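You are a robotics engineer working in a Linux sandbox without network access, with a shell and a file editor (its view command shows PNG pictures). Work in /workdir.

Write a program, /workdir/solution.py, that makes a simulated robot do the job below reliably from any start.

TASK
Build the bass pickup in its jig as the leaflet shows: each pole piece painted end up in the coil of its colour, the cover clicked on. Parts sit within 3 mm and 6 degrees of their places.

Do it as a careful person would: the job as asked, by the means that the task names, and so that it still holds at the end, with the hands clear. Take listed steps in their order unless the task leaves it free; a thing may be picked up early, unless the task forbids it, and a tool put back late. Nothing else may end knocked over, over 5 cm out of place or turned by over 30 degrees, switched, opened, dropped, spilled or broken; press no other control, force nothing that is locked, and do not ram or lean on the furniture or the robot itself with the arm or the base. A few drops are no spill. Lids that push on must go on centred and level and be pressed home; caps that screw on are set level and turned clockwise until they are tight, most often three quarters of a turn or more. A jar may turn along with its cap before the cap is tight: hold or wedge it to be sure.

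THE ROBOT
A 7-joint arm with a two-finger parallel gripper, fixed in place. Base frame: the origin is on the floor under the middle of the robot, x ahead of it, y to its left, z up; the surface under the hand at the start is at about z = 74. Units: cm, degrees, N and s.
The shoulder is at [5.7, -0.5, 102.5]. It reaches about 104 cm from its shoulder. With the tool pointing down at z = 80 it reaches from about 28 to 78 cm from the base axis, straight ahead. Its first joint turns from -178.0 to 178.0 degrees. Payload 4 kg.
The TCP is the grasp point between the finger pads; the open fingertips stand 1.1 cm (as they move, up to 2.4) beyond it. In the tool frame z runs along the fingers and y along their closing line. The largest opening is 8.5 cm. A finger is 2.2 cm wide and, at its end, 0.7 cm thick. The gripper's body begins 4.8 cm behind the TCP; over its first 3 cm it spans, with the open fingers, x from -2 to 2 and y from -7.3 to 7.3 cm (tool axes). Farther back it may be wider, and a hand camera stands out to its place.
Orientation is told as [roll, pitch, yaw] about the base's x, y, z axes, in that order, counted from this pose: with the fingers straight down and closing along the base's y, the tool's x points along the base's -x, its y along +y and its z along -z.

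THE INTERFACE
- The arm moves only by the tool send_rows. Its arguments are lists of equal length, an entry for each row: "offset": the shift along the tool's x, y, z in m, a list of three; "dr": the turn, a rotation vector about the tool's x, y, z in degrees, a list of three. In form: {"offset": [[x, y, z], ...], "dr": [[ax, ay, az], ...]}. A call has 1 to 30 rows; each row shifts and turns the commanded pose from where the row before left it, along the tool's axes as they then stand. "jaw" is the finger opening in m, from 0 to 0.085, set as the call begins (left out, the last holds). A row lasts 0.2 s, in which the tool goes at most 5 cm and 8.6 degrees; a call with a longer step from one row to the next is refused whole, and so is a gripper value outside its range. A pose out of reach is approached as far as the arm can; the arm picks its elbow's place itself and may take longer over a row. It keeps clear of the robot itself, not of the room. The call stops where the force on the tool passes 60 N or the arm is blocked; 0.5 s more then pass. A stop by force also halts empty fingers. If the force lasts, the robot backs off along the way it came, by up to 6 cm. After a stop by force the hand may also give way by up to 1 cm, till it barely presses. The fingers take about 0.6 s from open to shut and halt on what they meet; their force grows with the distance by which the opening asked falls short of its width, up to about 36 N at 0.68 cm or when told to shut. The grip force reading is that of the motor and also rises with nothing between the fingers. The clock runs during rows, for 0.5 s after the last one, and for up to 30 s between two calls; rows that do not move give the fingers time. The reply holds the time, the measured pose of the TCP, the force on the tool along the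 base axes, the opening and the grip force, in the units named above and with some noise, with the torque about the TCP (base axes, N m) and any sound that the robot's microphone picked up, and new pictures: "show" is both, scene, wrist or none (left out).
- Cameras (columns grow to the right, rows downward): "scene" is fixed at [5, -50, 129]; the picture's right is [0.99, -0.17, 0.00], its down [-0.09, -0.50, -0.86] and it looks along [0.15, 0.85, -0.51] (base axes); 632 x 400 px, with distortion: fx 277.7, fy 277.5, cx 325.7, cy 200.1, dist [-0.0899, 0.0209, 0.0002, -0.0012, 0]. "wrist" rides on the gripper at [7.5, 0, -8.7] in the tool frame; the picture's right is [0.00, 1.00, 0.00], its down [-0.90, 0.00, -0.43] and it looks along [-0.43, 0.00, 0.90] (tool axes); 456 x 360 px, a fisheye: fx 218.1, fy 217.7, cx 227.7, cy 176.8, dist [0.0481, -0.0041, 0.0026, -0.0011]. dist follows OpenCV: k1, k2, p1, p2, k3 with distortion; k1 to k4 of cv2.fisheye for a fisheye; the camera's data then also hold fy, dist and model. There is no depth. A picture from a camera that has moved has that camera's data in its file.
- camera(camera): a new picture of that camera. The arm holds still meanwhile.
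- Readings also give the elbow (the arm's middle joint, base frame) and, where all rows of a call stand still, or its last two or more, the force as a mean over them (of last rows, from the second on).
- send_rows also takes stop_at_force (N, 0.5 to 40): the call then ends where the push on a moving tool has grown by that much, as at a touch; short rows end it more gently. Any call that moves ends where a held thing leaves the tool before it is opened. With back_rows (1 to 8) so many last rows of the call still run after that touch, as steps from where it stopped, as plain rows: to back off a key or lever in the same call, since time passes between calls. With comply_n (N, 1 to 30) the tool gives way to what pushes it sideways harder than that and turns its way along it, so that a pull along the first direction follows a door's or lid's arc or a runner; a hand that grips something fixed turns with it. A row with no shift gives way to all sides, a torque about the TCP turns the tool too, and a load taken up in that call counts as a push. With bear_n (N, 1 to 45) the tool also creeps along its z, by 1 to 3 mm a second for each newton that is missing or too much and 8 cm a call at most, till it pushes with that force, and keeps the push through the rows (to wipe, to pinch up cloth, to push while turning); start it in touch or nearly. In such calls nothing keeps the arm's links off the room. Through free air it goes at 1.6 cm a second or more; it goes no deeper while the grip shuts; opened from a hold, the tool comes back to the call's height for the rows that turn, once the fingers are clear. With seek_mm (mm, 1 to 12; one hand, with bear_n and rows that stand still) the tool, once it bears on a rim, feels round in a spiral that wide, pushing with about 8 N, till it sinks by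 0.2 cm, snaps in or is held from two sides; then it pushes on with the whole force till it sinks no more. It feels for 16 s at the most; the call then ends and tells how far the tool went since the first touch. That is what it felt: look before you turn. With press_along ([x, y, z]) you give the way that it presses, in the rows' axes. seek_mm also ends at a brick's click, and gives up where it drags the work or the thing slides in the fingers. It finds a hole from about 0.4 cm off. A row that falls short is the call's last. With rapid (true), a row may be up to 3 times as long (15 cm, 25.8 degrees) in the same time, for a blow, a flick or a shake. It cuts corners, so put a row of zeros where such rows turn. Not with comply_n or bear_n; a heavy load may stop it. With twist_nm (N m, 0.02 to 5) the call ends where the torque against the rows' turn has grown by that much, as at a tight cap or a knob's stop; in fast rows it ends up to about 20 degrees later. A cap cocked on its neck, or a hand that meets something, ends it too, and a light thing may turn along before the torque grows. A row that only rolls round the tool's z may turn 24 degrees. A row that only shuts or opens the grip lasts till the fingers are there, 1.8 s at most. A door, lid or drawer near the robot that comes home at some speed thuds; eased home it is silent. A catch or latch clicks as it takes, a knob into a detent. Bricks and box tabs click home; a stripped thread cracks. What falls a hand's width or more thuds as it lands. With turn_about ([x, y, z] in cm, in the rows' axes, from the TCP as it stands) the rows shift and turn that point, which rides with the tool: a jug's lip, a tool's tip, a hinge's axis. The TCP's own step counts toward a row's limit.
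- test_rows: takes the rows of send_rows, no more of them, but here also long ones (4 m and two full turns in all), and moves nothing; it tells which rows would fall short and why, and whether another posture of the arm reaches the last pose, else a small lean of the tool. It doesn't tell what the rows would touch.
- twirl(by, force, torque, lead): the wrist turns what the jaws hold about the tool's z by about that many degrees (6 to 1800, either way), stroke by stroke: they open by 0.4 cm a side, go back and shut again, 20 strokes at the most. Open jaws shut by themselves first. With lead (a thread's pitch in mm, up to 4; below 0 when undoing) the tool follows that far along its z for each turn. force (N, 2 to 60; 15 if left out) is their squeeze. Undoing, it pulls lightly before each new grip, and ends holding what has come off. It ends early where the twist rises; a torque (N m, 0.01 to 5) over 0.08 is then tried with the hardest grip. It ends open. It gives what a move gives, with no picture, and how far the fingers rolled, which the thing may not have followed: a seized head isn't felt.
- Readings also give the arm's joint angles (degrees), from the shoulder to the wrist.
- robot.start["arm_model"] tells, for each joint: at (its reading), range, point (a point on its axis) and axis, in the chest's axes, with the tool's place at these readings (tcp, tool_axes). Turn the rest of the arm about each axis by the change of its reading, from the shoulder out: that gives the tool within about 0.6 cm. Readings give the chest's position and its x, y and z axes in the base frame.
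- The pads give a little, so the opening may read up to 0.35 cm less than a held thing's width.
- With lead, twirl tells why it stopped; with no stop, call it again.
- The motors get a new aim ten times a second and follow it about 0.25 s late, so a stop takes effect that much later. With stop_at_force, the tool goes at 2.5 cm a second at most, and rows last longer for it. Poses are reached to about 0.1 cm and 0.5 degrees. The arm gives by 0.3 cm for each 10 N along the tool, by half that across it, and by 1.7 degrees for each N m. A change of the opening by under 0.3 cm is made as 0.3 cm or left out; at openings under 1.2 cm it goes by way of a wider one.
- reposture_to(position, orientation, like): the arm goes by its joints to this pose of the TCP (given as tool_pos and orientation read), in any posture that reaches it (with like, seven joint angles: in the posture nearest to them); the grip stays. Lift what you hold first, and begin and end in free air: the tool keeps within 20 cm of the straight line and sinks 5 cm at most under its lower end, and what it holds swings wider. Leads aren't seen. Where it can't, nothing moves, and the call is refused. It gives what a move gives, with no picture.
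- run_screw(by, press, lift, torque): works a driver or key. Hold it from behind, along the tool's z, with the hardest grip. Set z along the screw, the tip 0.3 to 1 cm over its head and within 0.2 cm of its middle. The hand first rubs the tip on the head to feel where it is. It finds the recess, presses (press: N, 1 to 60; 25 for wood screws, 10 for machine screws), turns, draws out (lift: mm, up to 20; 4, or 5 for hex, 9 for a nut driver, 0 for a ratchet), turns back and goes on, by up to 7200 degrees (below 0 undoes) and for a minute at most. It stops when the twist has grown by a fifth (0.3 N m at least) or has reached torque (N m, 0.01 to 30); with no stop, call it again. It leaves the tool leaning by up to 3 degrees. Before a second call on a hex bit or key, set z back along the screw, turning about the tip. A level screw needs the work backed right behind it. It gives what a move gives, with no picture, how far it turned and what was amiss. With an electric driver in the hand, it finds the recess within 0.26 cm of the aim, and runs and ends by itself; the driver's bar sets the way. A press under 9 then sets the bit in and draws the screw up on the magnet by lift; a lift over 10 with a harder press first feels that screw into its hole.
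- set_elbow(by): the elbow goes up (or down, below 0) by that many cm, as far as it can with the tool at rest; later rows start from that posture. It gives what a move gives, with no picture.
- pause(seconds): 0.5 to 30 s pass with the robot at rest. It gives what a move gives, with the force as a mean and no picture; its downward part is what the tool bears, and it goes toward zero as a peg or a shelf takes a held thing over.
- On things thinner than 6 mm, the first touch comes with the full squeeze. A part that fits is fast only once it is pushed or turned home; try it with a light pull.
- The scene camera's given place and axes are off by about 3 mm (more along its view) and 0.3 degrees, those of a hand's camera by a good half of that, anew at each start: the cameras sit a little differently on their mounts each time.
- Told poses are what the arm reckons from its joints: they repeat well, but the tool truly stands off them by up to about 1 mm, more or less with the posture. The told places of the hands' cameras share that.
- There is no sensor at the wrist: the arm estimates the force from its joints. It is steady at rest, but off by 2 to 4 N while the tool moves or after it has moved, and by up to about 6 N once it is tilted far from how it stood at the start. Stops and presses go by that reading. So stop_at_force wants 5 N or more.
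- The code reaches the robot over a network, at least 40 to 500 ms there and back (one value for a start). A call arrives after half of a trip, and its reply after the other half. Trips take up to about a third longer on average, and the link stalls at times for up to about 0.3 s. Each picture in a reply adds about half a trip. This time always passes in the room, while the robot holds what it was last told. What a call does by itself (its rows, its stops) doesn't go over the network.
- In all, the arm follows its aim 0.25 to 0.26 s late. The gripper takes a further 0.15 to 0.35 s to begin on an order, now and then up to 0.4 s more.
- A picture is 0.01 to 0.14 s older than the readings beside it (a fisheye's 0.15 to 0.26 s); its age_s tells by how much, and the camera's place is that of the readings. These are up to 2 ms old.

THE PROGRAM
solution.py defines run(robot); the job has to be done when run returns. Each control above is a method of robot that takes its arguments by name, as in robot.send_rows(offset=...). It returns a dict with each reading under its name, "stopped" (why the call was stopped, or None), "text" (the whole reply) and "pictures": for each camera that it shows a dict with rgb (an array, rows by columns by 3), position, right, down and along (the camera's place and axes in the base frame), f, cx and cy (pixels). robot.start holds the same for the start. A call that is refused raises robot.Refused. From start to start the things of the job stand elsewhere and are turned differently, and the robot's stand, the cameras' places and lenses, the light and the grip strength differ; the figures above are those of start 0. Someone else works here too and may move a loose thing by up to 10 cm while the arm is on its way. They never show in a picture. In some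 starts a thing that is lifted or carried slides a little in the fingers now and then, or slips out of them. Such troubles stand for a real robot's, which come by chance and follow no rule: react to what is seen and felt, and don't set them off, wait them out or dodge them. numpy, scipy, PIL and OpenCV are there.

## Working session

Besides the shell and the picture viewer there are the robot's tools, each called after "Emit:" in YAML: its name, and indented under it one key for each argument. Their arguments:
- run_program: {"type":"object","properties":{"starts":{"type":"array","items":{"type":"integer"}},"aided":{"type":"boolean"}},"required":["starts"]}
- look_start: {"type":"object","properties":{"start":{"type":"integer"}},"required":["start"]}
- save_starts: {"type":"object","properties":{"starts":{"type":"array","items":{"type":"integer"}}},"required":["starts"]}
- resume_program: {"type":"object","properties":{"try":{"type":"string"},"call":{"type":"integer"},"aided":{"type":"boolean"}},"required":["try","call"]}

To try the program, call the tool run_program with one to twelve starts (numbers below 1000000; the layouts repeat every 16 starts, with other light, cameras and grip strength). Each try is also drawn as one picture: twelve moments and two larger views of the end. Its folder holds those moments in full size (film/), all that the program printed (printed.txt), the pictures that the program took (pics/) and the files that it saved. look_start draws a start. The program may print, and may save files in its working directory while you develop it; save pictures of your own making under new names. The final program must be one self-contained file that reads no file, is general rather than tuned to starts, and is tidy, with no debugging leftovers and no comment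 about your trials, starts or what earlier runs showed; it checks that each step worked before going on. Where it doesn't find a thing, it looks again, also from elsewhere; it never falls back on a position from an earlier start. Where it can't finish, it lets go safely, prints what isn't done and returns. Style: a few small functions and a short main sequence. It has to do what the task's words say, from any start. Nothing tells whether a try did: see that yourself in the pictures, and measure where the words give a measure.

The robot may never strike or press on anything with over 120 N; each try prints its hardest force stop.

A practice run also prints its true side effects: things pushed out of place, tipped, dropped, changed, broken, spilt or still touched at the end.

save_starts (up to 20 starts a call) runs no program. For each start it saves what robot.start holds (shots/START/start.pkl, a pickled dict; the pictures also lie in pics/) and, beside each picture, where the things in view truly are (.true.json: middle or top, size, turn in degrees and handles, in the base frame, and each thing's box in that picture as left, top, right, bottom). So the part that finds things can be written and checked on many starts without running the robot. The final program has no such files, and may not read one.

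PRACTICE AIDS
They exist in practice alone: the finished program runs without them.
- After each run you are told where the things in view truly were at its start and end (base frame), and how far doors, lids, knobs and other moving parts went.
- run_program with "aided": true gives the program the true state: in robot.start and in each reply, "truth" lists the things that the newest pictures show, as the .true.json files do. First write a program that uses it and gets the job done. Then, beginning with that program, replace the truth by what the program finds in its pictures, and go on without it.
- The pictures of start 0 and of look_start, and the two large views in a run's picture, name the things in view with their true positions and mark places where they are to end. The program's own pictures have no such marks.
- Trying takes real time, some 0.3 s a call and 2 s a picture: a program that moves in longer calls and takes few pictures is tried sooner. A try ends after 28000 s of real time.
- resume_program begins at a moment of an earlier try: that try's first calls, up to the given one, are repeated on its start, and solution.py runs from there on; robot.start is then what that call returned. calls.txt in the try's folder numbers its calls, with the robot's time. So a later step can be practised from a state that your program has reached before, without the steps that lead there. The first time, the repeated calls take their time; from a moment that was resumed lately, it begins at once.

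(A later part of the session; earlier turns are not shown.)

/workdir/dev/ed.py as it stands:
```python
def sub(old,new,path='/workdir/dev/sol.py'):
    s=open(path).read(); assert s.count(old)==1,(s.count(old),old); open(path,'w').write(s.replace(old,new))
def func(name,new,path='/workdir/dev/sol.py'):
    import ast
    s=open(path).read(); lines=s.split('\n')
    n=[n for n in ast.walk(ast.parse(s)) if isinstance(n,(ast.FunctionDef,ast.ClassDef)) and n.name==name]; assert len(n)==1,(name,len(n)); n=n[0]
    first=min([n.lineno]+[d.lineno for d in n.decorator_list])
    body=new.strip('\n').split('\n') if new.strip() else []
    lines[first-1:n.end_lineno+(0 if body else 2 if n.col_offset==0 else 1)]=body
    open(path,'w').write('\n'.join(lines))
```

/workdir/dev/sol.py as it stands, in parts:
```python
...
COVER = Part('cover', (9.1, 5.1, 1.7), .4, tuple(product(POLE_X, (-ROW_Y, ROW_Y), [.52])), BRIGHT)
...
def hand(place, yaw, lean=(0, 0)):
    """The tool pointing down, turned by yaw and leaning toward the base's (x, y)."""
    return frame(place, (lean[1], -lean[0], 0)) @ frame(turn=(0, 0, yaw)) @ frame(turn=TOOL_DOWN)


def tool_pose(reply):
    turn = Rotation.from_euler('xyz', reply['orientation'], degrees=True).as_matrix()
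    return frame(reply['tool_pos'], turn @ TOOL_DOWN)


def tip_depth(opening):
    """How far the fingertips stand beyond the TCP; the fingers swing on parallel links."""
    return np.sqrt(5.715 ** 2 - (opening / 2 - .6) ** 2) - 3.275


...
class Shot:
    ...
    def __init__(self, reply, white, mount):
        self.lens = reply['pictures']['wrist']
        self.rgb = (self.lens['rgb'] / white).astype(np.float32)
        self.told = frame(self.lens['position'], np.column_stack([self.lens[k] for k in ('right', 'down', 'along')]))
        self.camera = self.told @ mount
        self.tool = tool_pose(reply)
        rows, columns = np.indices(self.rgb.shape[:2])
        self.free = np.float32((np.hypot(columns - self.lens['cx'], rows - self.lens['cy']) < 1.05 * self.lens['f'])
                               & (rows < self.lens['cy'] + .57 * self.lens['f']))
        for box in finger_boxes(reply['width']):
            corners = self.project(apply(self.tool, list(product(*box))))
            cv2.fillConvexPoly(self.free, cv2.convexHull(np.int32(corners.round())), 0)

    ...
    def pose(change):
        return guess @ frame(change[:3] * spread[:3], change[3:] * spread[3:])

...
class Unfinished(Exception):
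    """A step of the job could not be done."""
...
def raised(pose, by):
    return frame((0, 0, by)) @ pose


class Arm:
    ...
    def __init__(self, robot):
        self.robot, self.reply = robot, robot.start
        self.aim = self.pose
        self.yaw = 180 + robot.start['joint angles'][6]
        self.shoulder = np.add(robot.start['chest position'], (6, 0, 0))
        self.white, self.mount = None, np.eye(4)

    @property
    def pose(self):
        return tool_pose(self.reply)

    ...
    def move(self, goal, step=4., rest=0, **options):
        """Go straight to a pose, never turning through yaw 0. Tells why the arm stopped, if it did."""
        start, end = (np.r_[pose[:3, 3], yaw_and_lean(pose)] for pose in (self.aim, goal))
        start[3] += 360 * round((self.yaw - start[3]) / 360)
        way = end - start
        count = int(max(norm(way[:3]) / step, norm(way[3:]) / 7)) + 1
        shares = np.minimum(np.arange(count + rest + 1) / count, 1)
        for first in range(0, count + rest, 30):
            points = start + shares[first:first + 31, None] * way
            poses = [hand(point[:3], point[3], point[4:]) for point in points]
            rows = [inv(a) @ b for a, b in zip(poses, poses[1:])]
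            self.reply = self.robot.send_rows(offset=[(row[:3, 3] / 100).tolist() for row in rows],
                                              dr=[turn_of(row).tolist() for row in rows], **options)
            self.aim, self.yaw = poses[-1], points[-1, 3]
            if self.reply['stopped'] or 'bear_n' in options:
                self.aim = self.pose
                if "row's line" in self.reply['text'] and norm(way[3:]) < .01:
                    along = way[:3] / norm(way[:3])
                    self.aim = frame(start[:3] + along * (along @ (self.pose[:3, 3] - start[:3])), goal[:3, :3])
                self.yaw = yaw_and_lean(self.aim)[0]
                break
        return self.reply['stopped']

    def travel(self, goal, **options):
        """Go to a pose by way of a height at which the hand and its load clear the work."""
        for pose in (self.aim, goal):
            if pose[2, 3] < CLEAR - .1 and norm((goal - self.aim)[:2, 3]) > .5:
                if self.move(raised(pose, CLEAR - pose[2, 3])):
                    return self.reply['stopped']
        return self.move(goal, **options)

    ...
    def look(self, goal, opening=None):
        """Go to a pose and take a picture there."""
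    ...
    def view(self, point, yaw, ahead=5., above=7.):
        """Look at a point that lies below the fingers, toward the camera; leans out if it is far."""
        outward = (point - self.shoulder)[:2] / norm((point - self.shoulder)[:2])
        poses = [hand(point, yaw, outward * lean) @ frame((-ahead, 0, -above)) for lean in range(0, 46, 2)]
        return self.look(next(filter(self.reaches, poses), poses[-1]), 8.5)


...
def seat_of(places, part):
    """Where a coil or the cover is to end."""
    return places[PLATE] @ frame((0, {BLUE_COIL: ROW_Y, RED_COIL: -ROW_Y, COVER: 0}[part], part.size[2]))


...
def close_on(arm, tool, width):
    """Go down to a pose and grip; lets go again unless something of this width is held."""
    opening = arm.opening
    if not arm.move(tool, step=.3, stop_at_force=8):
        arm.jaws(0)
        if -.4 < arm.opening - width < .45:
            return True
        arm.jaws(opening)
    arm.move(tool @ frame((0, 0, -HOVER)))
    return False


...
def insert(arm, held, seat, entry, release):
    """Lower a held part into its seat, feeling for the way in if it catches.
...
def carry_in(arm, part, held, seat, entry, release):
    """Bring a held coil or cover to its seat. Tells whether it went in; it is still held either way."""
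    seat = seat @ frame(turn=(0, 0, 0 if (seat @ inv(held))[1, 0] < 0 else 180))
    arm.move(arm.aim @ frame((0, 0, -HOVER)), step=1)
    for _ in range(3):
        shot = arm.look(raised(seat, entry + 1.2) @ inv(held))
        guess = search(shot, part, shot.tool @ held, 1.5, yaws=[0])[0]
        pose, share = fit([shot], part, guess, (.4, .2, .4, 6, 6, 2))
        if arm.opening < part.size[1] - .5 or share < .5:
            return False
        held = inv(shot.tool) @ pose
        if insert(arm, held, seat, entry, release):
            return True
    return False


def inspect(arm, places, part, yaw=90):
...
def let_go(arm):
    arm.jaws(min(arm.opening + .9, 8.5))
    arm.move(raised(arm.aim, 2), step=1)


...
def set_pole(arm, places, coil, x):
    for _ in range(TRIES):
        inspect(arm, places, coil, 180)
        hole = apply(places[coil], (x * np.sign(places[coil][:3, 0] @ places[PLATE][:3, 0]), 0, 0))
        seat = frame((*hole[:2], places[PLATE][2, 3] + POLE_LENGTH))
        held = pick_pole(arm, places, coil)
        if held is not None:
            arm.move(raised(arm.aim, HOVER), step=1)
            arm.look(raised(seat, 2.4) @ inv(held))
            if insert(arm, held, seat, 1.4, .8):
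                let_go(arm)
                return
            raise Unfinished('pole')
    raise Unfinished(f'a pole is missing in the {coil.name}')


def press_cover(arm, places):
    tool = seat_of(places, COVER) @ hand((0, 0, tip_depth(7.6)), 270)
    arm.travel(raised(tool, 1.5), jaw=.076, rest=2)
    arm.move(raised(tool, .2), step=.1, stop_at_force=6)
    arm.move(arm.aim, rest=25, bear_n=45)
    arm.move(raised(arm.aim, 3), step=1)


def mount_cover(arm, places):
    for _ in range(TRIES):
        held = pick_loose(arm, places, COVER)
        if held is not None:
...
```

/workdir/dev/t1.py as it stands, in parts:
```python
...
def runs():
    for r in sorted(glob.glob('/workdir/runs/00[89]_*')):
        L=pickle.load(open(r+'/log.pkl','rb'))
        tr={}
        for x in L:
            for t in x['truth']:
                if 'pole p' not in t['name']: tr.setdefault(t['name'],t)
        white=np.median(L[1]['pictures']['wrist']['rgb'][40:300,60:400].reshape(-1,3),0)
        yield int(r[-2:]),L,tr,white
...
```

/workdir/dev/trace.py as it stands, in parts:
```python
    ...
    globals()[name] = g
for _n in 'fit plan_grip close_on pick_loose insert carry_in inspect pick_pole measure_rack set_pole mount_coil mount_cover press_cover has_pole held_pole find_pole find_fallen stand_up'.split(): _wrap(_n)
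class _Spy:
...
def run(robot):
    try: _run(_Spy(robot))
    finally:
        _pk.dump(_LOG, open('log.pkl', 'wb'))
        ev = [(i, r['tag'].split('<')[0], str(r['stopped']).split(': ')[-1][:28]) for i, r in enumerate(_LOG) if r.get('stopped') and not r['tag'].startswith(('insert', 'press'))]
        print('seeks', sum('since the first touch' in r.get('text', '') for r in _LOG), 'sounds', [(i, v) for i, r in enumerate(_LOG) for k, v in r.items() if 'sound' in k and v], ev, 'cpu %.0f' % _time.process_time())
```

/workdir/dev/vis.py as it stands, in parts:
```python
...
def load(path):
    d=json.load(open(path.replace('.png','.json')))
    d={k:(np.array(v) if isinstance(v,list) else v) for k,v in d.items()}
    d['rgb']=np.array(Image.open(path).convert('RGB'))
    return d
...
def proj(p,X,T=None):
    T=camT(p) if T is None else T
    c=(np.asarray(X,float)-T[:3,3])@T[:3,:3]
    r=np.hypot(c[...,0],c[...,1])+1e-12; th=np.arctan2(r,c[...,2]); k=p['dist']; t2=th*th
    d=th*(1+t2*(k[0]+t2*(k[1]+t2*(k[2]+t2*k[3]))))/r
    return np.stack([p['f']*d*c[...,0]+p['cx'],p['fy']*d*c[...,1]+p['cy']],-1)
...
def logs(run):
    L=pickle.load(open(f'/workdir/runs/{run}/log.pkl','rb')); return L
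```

```bash
cd /workdir; d=runs/013_start7; grep -A24 "^55 " $d/trace.txt | cut -c1-150;  grep -A3 "^[0-9]* look<set_pole P" $d/trace.txt | cut -c1-110 | grep -v "^--\|insert  ->" | awk '{print $1,$2,$3,$4,$5,$6}' | paste - - -; grep "fit .* coil" $d/trace.txt | tail -8
```

```text
55 look<pick_loose<mount_coil P [53.47, -31.55, 80.36] [0.1, 0.2, 85.9] F [0.9, 1.1, -2.1] w 3.35 t 117.3
    fit red coil -> (53.51 -31.47 76.17 yaw 85.8 tilt 0.2) 0.99
56 close_on<pick_loose<mount_coil  [53.46, -31.4, 77.92] [0.2, 0.2, 85.9] F [0.0, 0.6, 0.1] w 3.35 t 119.8
57 jaws<close_on<pick_loose  [53.45, -31.4, 77.92] [0.2, 0.2, 85.9] F [0.0, 0.8, 0.5] w 2.08 t 121.6
    close_on  -> True
    pick_loose red coil -> (0.06 -0.07 1.75 yaw -179.9 tilt 0.0)
58 carry_in<mount_coil  [53.45, -31.4, 80.4] [0.2, 0.2, 85.9] F [1.3, 1.2, -1.6] w 2.08 t 122.8
59 look<carry_in<mount_coil  [53.44, -31.33, 83.22] [0.2, 0.2, 85.9] F [1.2, 1.5, -0.2] w 2.08 t 123.6
60 look<carry_in<mount_coil  [59.79, -11.92, 83.35] [0.2, -0.1, 90.0] F [0.8, 0.4, -0.5] w 2.08 t 125.3
61 look<carry_in<mount_coil P [59.74, -11.84, 82.28] [0.2, -0.2, 90.0] F [0.9, 1.2, 0.9] w 2.08 t 126.5
    fit red coil -> (59.74 -11.98 80.71 yaw 89.8 tilt 1.2) 0.86
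62 insert<carry_in<mount_coil  [59.85, -11.82, 81.21] [0.9, -1.2, 90.0] F [-0.1, 0.5, -0.3] w 2.08 t 127.8
63 insert<carry_in<mount_coil  [59.87, -11.82, 81.08] [0.9, -1.1, 90.0] F [-1.1, 1.0, 0.2] w 2.08 t 130.0 stopped in row 8: the force on the tool chan
64 insert<carry_in<mount_coil  [59.74, -11.9, 80.72] [-0.4, -1.0, 89.9] F [1.5, 1.3, 1.2] w 2.08 t 137.9 the tool went since the first touch: [-0.13, 
    insert  -> False
65 look<carry_in<mount_coil P [59.9, -11.78, 82.03] [0.9, -1.3, 89.9] F [0.7, 0.9, -0.4] w 2.08 t 139.1
    fit red coil -> (59.88 -11.85 80.33 yaw 89.9 tilt 1.9) 0.81
66 insert<carry_in<mount_coil  [59.81, -11.91, 81.43] [-0.7, -0.5, 90.0] F [0.8, 0.8, -0.6] w 2.08 t 140.2
67 insert<carry_in<mount_coil  [59.8, -11.87, 80.7] [-0.7, -0.4, 89.9] F [0.3, 1.3, 2.3] w 2.08 t 143.4
    insert  -> True
    carry_in red coil -> True
68 jaws<let_go<mount_coil  [59.79, -11.89, 80.64] [-0.7, -0.4, 89.9] F [0.6, 1.4, 1.1] w 3.04 t 145.2
69 let_go<mount_coil  [59.81, -11.89, 82.64] [-0.7, -0.4, 89.9] F [1.1, 0.6, -0.7] w 3.04 t 146.4
70 look<view<inspect  [59.86, -11.89, 83.36] [-0.7, -0.4, 89.9] F [1.5, 1.0, -0.9] w 3.04 t 147.2
71 look<view<inspect P [59.85, -6.5, 83.8] [-0.1, 0.1, 90.0] F [1.8, -0.3, -0.7] w 8.53 t 149.1
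81 look<set_pole P [62.25, -9.1, 83.03]	82 insert<set_pole [62.15, -9.1, 82.36] [-0.4,	83 insert<set_pole [62.12, -9.1, 81.43] [-0.4,
95 look<set_pole P [62.24, -11.09, 83.02]	96 insert<set_pole [62.18, -11.05, 82.41] [0.1,	97 insert<set_pole [62.16, -11.03, 81.52] [0.1,
109 look<set_pole P [62.12, -12.91, 83.01]	110 insert<set_pole [62.13, -12.92, 82.45] [-0.1,	111 insert<set_pole [62.12, -12.93, 81.45] [-0.1,
123 look<set_pole P [62.14, -14.78, 83.06]	124 insert<set_pole [62.14, -14.79, 82.47] [0.0,	125 insert<set_pole [62.17, -14.79, 81.42] [0.0,
137 look<set_pole P [59.87, -9.04, 83.12]	138 insert<set_pole [59.82, -9.02, 82.38] [0.0,	139 insert<set_pole [59.91, -9.05, 81.5] [0.0,
151 look<set_pole P [60.02, -10.95, 83.15]	152 insert<set_pole [59.98, -10.9, 82.47] [0.0,	153 insert<set_pole [59.96, -10.92, 81.39] [0.0,
165 look<set_pole P [59.95, -12.89, 83.02]	166 insert<set_pole [59.9, -12.89, 82.37] [0.2,	167 insert<set_pole [59.9, -12.9, 81.37] [0.2,
179 look<set_pole P [59.86, -14.87, 83.07]	180 insert<set_pole [59.95, -14.91, 82.38] [0.0,	181 insert<set_pole [59.94, -14.88, 81.44] [0.0,
    fit blue coil -> (62.16 -11.94 78.24 yaw -90.3 tilt 2.6) 1.00
    fit blue coil -> (62.17 -11.96 78.30 yaw -90.0 tilt 3.0) 0.93
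    fit blue coil -> (62.08 -11.94 78.25 yaw -90.0 tilt 4.0) 0.84
    fit blue coil -> (62.08 -11.92 78.25 yaw -90.5 tilt 3.1) 0.72
    fit red coil -> (59.84 -11.93 78.26 yaw -90.3 tilt 1.5) 0.96
    fit red coil -> (59.86 -11.94 78.30 yaw -91.2 tilt 0.8) 0.87
    fit red coil -> (59.92 -11.93 78.25 yaw -90.6 tilt 0.8) 0.79
    fit red coil -> (59.98 -11.93 78.30 yaw -90.2 tilt 2.1) 0.71
```

```bash
cd /workdir/dev; python3 - <<'E'
from ed import *
func('press_cover','''
def press_cover(arm, places):
    """Push on the cover's long edges, beside the poles, harder and harder till it snaps."""
    tool = seat_of(places, COVER) @ hand((0, 0, tip_depth(4.1)), 180)
    arm.travel(raised(tool, 1.5), jaw=.041, rest=2)
    arm.move(tool, step=.1, stop_at_force=6)
    for _ in range(14):
        if 'snap' in arm.heard or arm.reply['ft_force'][2] > 50 or arm.move(raised(arm.aim, -.2), rest=2):
            break
    arm.move(raised(tool, 2.5), step=.5)
''')
sub("        self.white, self.mount = None, np.eye(4)\n","        self.white, self.mount, self.heard = None, np.eye(4), ''\n")
sub("            self.aim, self.yaw = poses[-1], points[-1, 3]\n","            self.aim, self.yaw = poses[-1], points[-1, 3]\n            self.heard += str(self.reply.get('heard', ''))\n")
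sub('''            arm.look(raised(seat, 2.4) @ inv(held))
            if insert(arm, held, seat, 1.4, .8):
                let_go(arm)
                return
            raise Unfinished('pole')
''','''            for _ in range(3):
                arm.look(raised(seat, 2.4) @ inv(held))
                if arm.opening < .5:
                    arm.move(raised(arm.aim, 1))
                    for yaw in (180, 90):
                        arm.view(arm.pose[:3, 3] * (1, 1, 0) + (0, 0, 76), yaw)
                    break
                if insert(arm, held, seat, 1.4, .8):
                    let_go(arm)
                    return
            raise Unfinished('pole')
''')
sub('''        if -.4 < arm.opening - width < .45:
''','''        arm.move(arm.aim, show='wrist')
        if -.4 < arm.opening - width < .45:
''')
sub("'sound' in k and v","k == 'heard'",'trace.py')
E
../mk
```

```text
(no output)
```

Emit:
run_program:
  starts: [32,33,34,35,36,37]
  aided: true

```text
start 32: the program ran to its end; ended at 129 s after 62 calls; force stops 0; side effects: none; picture: runs/014_start32/film.png
truly, at the start (base frame, cm): red pickup coil middle [64.3, -24.6, 75.5], turned -80.0 degrees; red tipped pole piece middle [68.1, 20.1, 75.8], turned -90.0 degrees; red tipped pole piece middle [68.1, 8.1, 75.8], turned -90.0 degrees; red tipped pole piece middle [74.1, 16.1, 75.8], turned -90.0 degrees; red tipped pole piece middle [74.1, 12.1, 75.8], turned -90.0 degrees; blue pickup coil middle [69.5, -27.5, 75.5], turned -86.0 degrees; blue tipped pole piece middle [68.1, 16.1, 75.8], turned -90.0 degrees; blue tipped pole piece middle [68.1, 12.1, 75.8], turned -90.0 degrees; blue tipped pole piece middle [74.1, 20.1, 75.8], turned -90.0 degrees; blue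 tipped pole piece middle [74.1, 8.1, 75.8], turned -90.0 degrees; pickup cover middle [75.5, -23.1, 75.6], turned -84.0 degrees; coil board middle [71.0, -27.0, 74.4], turned -90.0 degrees; pickup base plate middle [71.0, -7.0, 77.2], turned -90.0 degrees; pickup jig middle [71.0, -7.0, 75.6], turned -90.0 degrees
truly, at the end (base frame, cm): red pickup coil middle [69.8, -7.0, 77.6], turned -90.0 degrees; red tipped pole piece middle [68.1, 20.1, 75.8], turned -90.0 degrees; red tipped pole piece middle [68.1, 8.1, 75.8], turned -90.0 degrees; red tipped pole piece middle [74.1, 16.1, 75.8], turned -90.0 degrees; red tipped pole piece middle [74.1, 12.1, 75.8], turned -90.0 degrees; blue pickup coil middle [72.1, -7.0, 77.6], turned -90.0 degrees; blue tipped pole piece middle [68.1, 16.1, 75.8], turned -90.0 degrees; blue tipped pole piece middle [70.0, 2.4, 74.5], turned -1.0 degrees; blue tipped pole piece middle [74.1, 20.1, 75.8], turned -90.0 degrees; blue tipped pole piece middle [74.1, 8.1, 75.8], turned -90.0 degrees; pickup cover middle [75.5, -23.1, 75.6], turned -84.0 degrees; pickup base plate middle [71.0, -7.0, 77.2], turned -90.0 degrees; pickup jig middle [71.0, -7.0, 75.6], turned -90.0 degrees; pole rack middle [71.1, 14.1, 74.7], turned -90.0 degrees; pickup leaflet middle [96.7, -6.2, 87.3], turned -89.0 degrees; coil board middle [71.0, -27.0, 74.4], turned -90.0 degrees
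Not finished: pole
seeks 0 sounds [] [(41, 'look', 'the held thing left the tool'), (54, 'look', 'the held thing left the tool')] cpu 6

start 33: the program ran to its end; ended at 361 s after 201 calls; force stops 0; side effects: none; picture: runs/014_start33/film.png
truly, at the start (base frame, cm): red pickup coil middle [60.1, -13.3, 75.1], turned 174.0 degrees; blue pickup coil middle [58.5, -21.3, 75.5], turned 35.0 degrees; pickup cover middle [73.4, -17.7, 75.6], turned -30.0 degrees; pickup base plate middle [66.0, -2.0, 77.2], turned -90.0 degrees; pickup jig middle [66.0, -2.0, 75.6], turned -90.0 degrees; pole rack middle [66.3, 19.4, 74.7], turned -95.0 degrees; coil board middle [66.0, -22.0, 74.4], turned -90.0 degrees
truly, at the end (base frame, cm): red pickup coil middle [64.9, -2.0, 77.6], turned 91.0 degrees; red tipped pole piece middle [64.9, -1.0, 77.9], turned -106.0 degrees; red tipped pole piece middle [64.9, 0.9, 77.9], turned -104.0 degrees; red tipped pole piece middle [64.9, -4.9, 77.9], turned -104.0 degrees; red tipped pole piece middle [64.9, -2.9, 77.9], turned -106.0 degrees; blue pickup coil middle [67.2, -1.9, 77.6], turned -90.0 degrees; blue tipped pole piece middle [67.2, -1.0, 77.9], turned -105.0 degrees; blue tipped pole piece middle [67.2, 1.0, 77.9], turned -105.0 degrees; blue tipped pole piece middle [67.2, -4.8, 77.9], turned -105.0 degrees; blue tipped pole piece middle [67.2, -2.9, 77.9], turned -105.0 degrees; pickup cover middle [66.0, -2.0, 77.8], turned -90.0 degrees; pickup base plate middle [66.0, -2.0, 77.2], turned -90.0 degrees; pickup jig middle [66.0, -2.0, 75.6], turned -90.0 degrees; pole rack middle [66.2, 19.4, 74.7], turned -95.0 degrees; pickup leaflet middle [91.2, -4.1, 87.3], turned -93.0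 degrees; coil board middle [66.0, -22.0, 74.4], turned -90.0 degrees
seeks 2 sounds [(197, 'snap')] [] cpu 8

start 34: the program ran to its end; ended at 321 s after 169 calls; force stops 0; side effects: none; picture: runs/014_start34/film.png
truly, at the start (base frame, cm): red pickup coil middle [54.9, -8.6, 75.1], turned -140.0 degrees; blue pickup coil middle [73.0, -16.9, 75.5], turned 139.0 degrees; pickup cover middle [66.0, -9.3, 75.5], turned 179.0 degrees; pole rack middle [66.0, 24.0, 74.7], turned -90.0 degrees; t-shirt middle [64.8, 50.5, 75.1], its own corners (two of the hem, then the upper outer ends) [[80.5, 55.0, 74.9], [80.5, 45.8, 75.0], [70.3, 40.5, 75.0], [70.3, 60.6, 75.0]], the middle of its top edge [83.1, 50.5, 74.2], 29% lying open
truly, at the end (base frame, cm): red pickup coil middle [64.9, 3.0, 77.6], turned 90.0 degrees; red tipped pole piece middle [64.9, 3.9, 77.9], turned -90.0 degrees; red tipped pole piece middle [65.0, 5.9, 77.9], turned -90.0 degrees; red tipped pole piece middle [67.3, 12.3, 74.5], turned 179.0 degrees; red tipped pole piece middle [64.9, 2.0, 77.9], turned -54.0 degrees; blue pickup coil middle [67.2, 3.0, 77.6], turned 90.0 degrees; blue tipped pole piece middle [67.2, 5.9, 77.9], turned -90.0 degrees; blue tipped pole piece middle [67.2, 4.0, 77.9], turned -90.0 degrees; blue tipped pole piece middle [67.2, 0.1, 77.9], turned -91.0 degrees; blue tipped pole piece middle [67.2, 2.1, 77.9], turned -90.0 degrees; pickup cover middle [66.0, -9.3, 75.5], turned 179.0 degrees; pickup base plate middle [66.0, 3.0, 77.2], turned -90.0 degrees; pole rack middle [66.0, 24.0, 74.7], turned -90.0 degrees; pickup jig middle [66.0, 3.0, 75.6], turned -90.0 degrees; pickup leaflet middle [90.8, 4.4, 87.3], turned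 -95.0 degrees; coil board middle [66.0, -17.0, 74.4], turned -90.0 degrees
Not finished: pole
seeks 0 sounds [] [(161, 'look', 'the held thing left the tool')] cpu 7

start 35: the program ran to its end; ended at 409 s after 203 calls; force stops 0; side effects: none; picture: runs/014_start35/film.png
truly, at the start (base frame, cm): red pickup coil middle [57.2, -8.8, 75.5], turned 115.0 degrees; blue pickup coil middle [66.5, -11.3, 75.5], turned -63.0 degrees; pickup cover middle [75.1, -7.4, 75.6], turned 72.0 degrees
truly, at the end (base frame, cm): red pickup coil middle [64.9, 8.1, 77.6], turned 90.0 degrees; red tipped pole piece middle [65.0, 9.1, 77.9], turned -100.0 degrees; red tipped pole piece middle [65.0, 11.0, 77.9], turned -101.0 degrees; red tipped pole piece middle [65.0, 5.2, 77.9], turned -100.0 degrees; red tipped pole piece middle [65.0, 7.1, 77.9], turned -99.0 degrees; blue pickup coil middle [67.2, 8.0, 77.6], turned -89.0 degrees; blue tipped pole piece middle [67.2, 9.0, 77.9], turned -100.0 degrees; blue tipped pole piece middle [67.2, 10.9, 77.9], turned -100.0 degrees; blue tipped pole piece middle [67.3, 5.1, 77.9], turned -101.0 degrees; blue tipped pole piece middle [67.2, 7.1, 77.9], turned -100.0 degrees; pickup cover middle [66.1, 8.0, 77.8], turned 90.0 degrees; pickup base plate middle [66.1, 8.0, 77.2], turned -90.0 degrees; pickup jig middle [66.0, 8.0, 75.6], turned -90.0 degrees; pole rack middle [66.3, 29.8, 74.7], turned -94.0 degrees; pickup leaflet middle [90.6, 10.3, 87.3], turned -88.0 degrees; coil board middle [66.0, -12.0, 74.4], turned -90.0 degrees
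seeks 2 sounds [(200, 'snap')] [] cpu 8

start 36: the program ran to its end; ended at 562 s after 243 calls; force stops 0; side effects: none; picture: runs/014_start36/film.png
truly, at the start (base frame, cm): red pickup coil middle [58.7, -30.0, 75.5], turned 125.0 degrees; blue pickup coil middle [54.4, -19.8, 75.3], turned -175.0 degrees; pickup cover middle [71.3, -24.2, 75.6], turned 88.0 degrees; pickup base plate middle [66.0, -7.0, 77.2], turned -90.0 degrees; pickup jig middle [66.0, -7.0, 75.6], turned -90.0 degrees; pole rack middle [66.0, 14.0, 74.7], turned -90.0 degrees
truly, at the end (base frame, cm): red pickup coil middle [64.9, -7.1, 77.6], turned 90.0 degrees; red tipped pole piece middle [64.9, -6.1, 77.9], turned -92.0 degrees; red tipped pole piece middle [64.9, -4.2, 77.9], turned -90.0 degrees; red tipped pole piece middle [64.9, -10.0, 77.9], turned -90.0 degrees; red tipped pole piece middle [64.9, -8.0, 77.9], turned -91.0 degrees; blue tipped pole piece middle [67.2, -6.1, 77.9], turned -90.0 degrees; blue tipped pole piece middle [67.2, -4.1, 77.9], turned -90.0 degrees; blue tipped pole piece middle [67.2, -10.0, 77.9], turned -90.0 degrees; blue tipped pole piece middle [67.2, -8.0, 77.9], turned -90.0 degrees; pickup cover middle [66.0, -7.0, 77.8], turned 90.0 degrees; pickup base plate middle [66.0, -7.0, 77.2], turned -90.0 degrees; pickup jig middle [66.0, -7.0, 75.6], turned -90.0 degrees; pole rack middle [66.0, 14.0, 74.7], turned -90.0 degrees; pickup leaflet middle [89.6, -15.1, 87.3], turned -92.0 degrees; coil board middle [66.0, -27.0, 74.4], turned -90.0 degrees
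seeks 4 sounds [(239, 'snap')] [] cpu 14

start 37: the program ran to its end; ended at 354 s after 203 calls; force stops 0; side effects: none; picture: runs/014_start37/film.png
truly, at the start (base frame, cm): red pickup coil middle [63.5, -16.5, 75.5], turned -94.0 degrees; blue pickup coil middle [69.5, -17.5, 75.5], turned -86.0 degrees; pickup cover middle [77.0, -17.0, 75.6], turned -95.0 degrees; pickup base plate middle [71.0, 3.0, 77.2], turned -90.0 degrees; coil board middle [71.0, -17.0, 74.4], turned -90.0 degrees; pickup jig middle [71.0, 3.0, 75.6], turned -90.0 degrees
truly, at the end (base frame, cm): red pickup coil middle [69.8, 3.0, 77.6], turned -90.0 degrees; red tipped pole piece middle [69.8, 3.9, 77.9], turned -106.0 degrees; red tipped pole piece middle [69.8, 5.9, 77.9], turned -107.0 degrees; red tipped pole piece middle [69.8, 0.1, 77.9], turned -107.0 degrees; red tipped pole piece middle [69.8, 2.0, 77.9], turned -107.0 degrees; blue pickup coil middle [72.1, 3.0, 77.6], turned -90.0 degrees; blue tipped pole piece middle [72.1, 3.9, 77.9], turned -108.0 degrees; blue tipped pole piece middle [72.1, 5.8, 77.9], turned -109.0 degrees; blue tipped pole piece middle [72.1, 0.1, 77.9], turned -105.0 degrees; blue tipped pole piece middle [72.1, 2.0, 77.9], turned -108.0 degrees; pickup cover middle [71.0, 3.0, 77.8], turned -90.0 degrees; pickup base plate middle [71.0, 3.0, 77.2], turned -90.0 degrees; pickup jig middle [71.0, 3.0, 75.6], turned -90.0 degrees; pole rack middle [71.5, 24.8, 74.7], turned -96.0 degrees; pickup leaflet middle [94.7, 0.3, 87.3], turned -87.0 degrees; coil board middle [71.0, -17.0, 74.4], turned -90.0 degrees
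seeks 1 sounds [(200, 'snap')] [] cpu 8
```

```bash
cd /workdir; cat > dev/ev.py <<'E'
import sys,pickle,glob,numpy as np
sys.path.insert(0,'/workdir/dev')
from sol import *
run=glob.glob('/workdir/runs/*'+sys.argv[1])[-1] if '_' in sys.argv[1] else sorted(glob.glob('/workdir/runs/*_start'+sys.argv[1]))[-1]
a,b=int(sys.argv[2]),int(sys.argv[3]); L=pickle.load(open(run+'/log.pkl','rb'))
notes={}; k=0
for l in open(run+'/trace.txt'):
    if l[0].isdigit(): k=int(l.split()[0])
    else: notes.setdefault(k,[]).append(l.strip())
prev=set()
for i,r in enumerate(L[:b+1]):
    now=[(t['name'].replace('pickup ','').replace(' tipped pole piece','P'),tuple(t['centre']),t.get('yaw'),t.get('tilt')) for t in r.get('truth',[]) if any(w in t['name'] for w in ('p coil','cover','pole p'))]
    new=[n for n in now if n not in prev]; prev|=set(now)
    if i>=a and 'tool_pos' in r:
        print(i,r.get('tag','')[:22],'P'*bool(r.get('pictures')),*r['tool_pos'],'|',*r['orientation'],'F',*[round(f) for f in r['ft_force']],'w',r['width'],'t',r['time'],str(r['stopped'] or '').replace('stopped in ','')[:44],r.get('heard',''),*[f'[{n[0]} {n[1]} {n[2]:.0f} t{n[3]}]' for n in new[:3]])
        for n in notes.get(i,[]):
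            if n.split()[0] not in ('close_on','carry_in','set_pole','mount_coil'): print('     ',n)
E
python3 dev/ev.py 32 37 58; python3 dev/ev.py 34 157 165
```

```text
37 close_on<pick_loose<mo P 64.29 -24.59 78.1 | 0.1 -0.1 99.5 F 0 0 0 w 2.09 t 89.3  
      pick_loose red coil -> (0.05 0.02 1.82 yaw -179.8 tilt 0.3)
38 carry_in<mount_coil  64.27 -24.59 80.63 | 0.1 -0.1 99.5 F 1 -1 -1 w 2.09 t 90.6   [red coil (64.3, -24.6, 78.0) -80 t0]
39 look<carry_in<mount_co  64.24 -24.58 83.23 | 0.2 -0.1 99.5 F 0 0 0 w 2.09 t 91.5   [red coil (64.2, -24.6, 80.6) -80 t0]
40 look<carry_in<mount_co  69.79 -7.03 83.28 | 0.0 -0.5 89.9 F 0 -2 0 w 2.09 t 93.2   [red coil (69.8, -7.0, 80.7) -90 t0]
41 look<carry_in<mount_co P 69.81 -6.96 82.43 | 0.0 -0.6 90.0 F 0 -1 1 w 0.0 t 94.1 row 3: the held thing left the tool; the com  [red coil (69.8, -7.0, 77.6) -90 t0]
      fit red coil -> (69.82 -7.01 78.43 yaw 89.4 tilt 2.7) 0.91
42 jaws<let_go<mount_coil  69.81 -6.97 82.44 | 0.0 -0.6 90.0 F 0 -1 1 w 0.99 t 96.2  
43 let_go<mount_coil  69.82 -6.96 84.43 | 0.0 -0.6 90.0 F -1 -1 0 w 0.99 t 97.5  
44 look<view<inspect P 69.87 -1.49 83.92 | 0.0 0.0 89.9 F 0 -1 0 w 8.53 t 99.4  
      fit red coil -> (69.74 -7.03 78.33 yaw -90.5 tilt 1.2) 0.98
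      inspect red coil -> True
45 look<view<inspect P 66.63 -6.97 83.85 | 0.1 0.2 -180.0 F 0 -1 1 w 8.53 t 103.3  
      fit blue coil -> (72.07 -7.01 78.38 yaw -90.2 tilt 2.6) 1.00
      inspect blue coil -> True
46 look<view<pick_pole P 66.44 13.9 83.41 | 0.1 0.1 180.0 F 0 -1 0 w 8.53 t 105.8  
47 look<pick_pole<set_pol  68.03 12.12 83.27 | 0.0 0.1 -179.9 F -1 1 -1 w 8.53 t 106.8  
48 look<pick_pole<set_pol P 68.06 12.08 81.11 | -0.1 0.1 -180.0 F -1 -1 0 w 2.35 t 108.5  
49 close_on<pick_pole<set  68.07 12.07 78.57 | 0.0 0.0 -180.0 F -1 -2 -1 w 2.35 t 111.1  
50 jaws<close_on<pick_pol  68.07 12.07 78.58 | 0.0 0.0 -180.0 F -1 -2 -1 w 0.96 t 112.9   [blueP (68.1, 12.1, 75.9) -90 t3]
51 close_on<pick_pole<set P 68.07 12.07 78.58 | -0.1 0.0 -180.0 F -1 -2 -1 w 0.96 t 113.8  
      pick_pole blue coil -> (-0.03 0.00 1.68 yaw 0.0 tilt 0.1)
52 set_pole  68.08 12.04 81.07 | -0.1 0.0 -180.0 F 0 -1 -1 w 0.96 t 115.1   [blueP (68.1, 12.0, 78.4) -90 t3]
53 look<set_pole  68.1 12.09 83.28 | -0.1 0.0 -180.0 F 1 -1 -1 w 0.96 t 116.0   [blueP (68.2, 12.1, 80.5) -90 t3]
54 look<set_pole  71.54 -1.66 83.2 | -0.3 0.0 -179.9 F 0 0 1 w 0.0 t 117.5 row 5: the held thing left the tool; the com  [blueP (70.0, 2.4, 74.5) -1 t90]
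55 look<set_pole P 71.54 -1.69 83.23 | -0.1 0.0 -180.0 F -1 -1 1 w 0.0 t 118.8  
56 set_pole  71.5 -1.68 84.14 | -0.1 0.0 -180.0 F -1 -1 0 w 0.0 t 119.7  
57 look<view<set_pole  66.47 -1.65 83.34 | 0.0 0.2 -180.0 F -1 0 -1 w 0.0 t 120.8  
58 look<view<set_pole P 66.5 -1.67 82.97 | -0.1 0.1 -180.0 F -1 -2 0 w 8.53 t 122.1  
157 jaws<close_on<pick_pol  69.02 26.07 78.58 | -0.2 0.0 -179.7 F 0 -2 0 w 0.96 t 304.1   [redP (69.0, 26.0, 75.9) -90 t2]
158 close_on<pick_pole<set P 69.02 26.07 78.58 | -0.2 0.0 -179.7 F 0 -2 1 w 0.96 t 305.0  
      pick_pole red coil -> (-0.02 0.00 1.68 yaw 0.3 tilt 0.2)
159 set_pole  69.05 26.05 81.02 | -0.2 -0.1 -179.7 F -1 0 0 w 0.96 t 306.4   [redP (69.0, 26.0, 78.3) -90 t2]
160 look<set_pole  69.04 26.03 83.33 | -0.2 0.0 -179.7 F 0 0 1 w 0.96 t 307.4   [redP (69.0, 26.0, 80.6) -90 t1]
161 look<set_pole  66.49 9.45 83.32 | -0.4 0.1 -179.6 F -1 0 0 w 0.0 t 309.0 row 5: the held thing left the tool; the com  [redP (67.3, 12.3, 74.5) 179 t90]
162 look<set_pole P 66.51 9.44 83.34 | -0.3 0.1 -179.6 F -1 0 0 w 0.0 t 310.3  
163 set_pole  66.43 9.44 84.25 | -0.3 0.0 -179.7 F 0 0 0 w 0.0 t 311.3  
164 look<view<set_pole  61.45 9.41 83.32 | -0.1 -0.1 179.8 F -1 0 1 w 0.0 t 312.4  
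165 look<view<set_pole P 61.45 9.4 82.95 | 0.0 -0.3 179.8 F 0 -1 0 w 8.52 t 313.6  
```

```bash
cd /workdir; python3 - <<'E'
import sys; sys.path.insert(0,'dev')
from vis import *
from PIL import ImageDraw
ims=[]
for run,X,idx in (('014_start32',(70,2.4,74.5),(45,46,55,58,60,61)),('014_start34',(67.3,12.3,74.5),(152,153,162,165,167,168))):
    L=logs(run)
    for i in range(idx[0],len(L)):
        if 'wrist' in L[i].get('pictures',{}) and i>=idx[2]:
            p=L[i]['pictures']['wrist']; uv=proj(p,np.array(X))
            c=cv2.getRectSubPix(p['rgb'],(130,130),tuple(map(float,uv))); c=cv2.resize(c,None,fx=3.6,fy=3.6,interpolation=cv2.INTER_CUBIC)
            im=Image.fromarray(c); ImageDraw.Draw(im).text((3,3),f'{run[-2:]} {i} cam {p["position"].round(0)}',fill=(255,255,0)); ims.append(im)
w,h=ims[0].size; M=Image.new('RGB',(w*3,h*((len(ims)+2)//3)))
for k,im in enumerate(ims): M.paste(im,((k%3)*w,(k//3)*h))
M.save('/tmp/m1.png')
E
```

```text
(no output)
```

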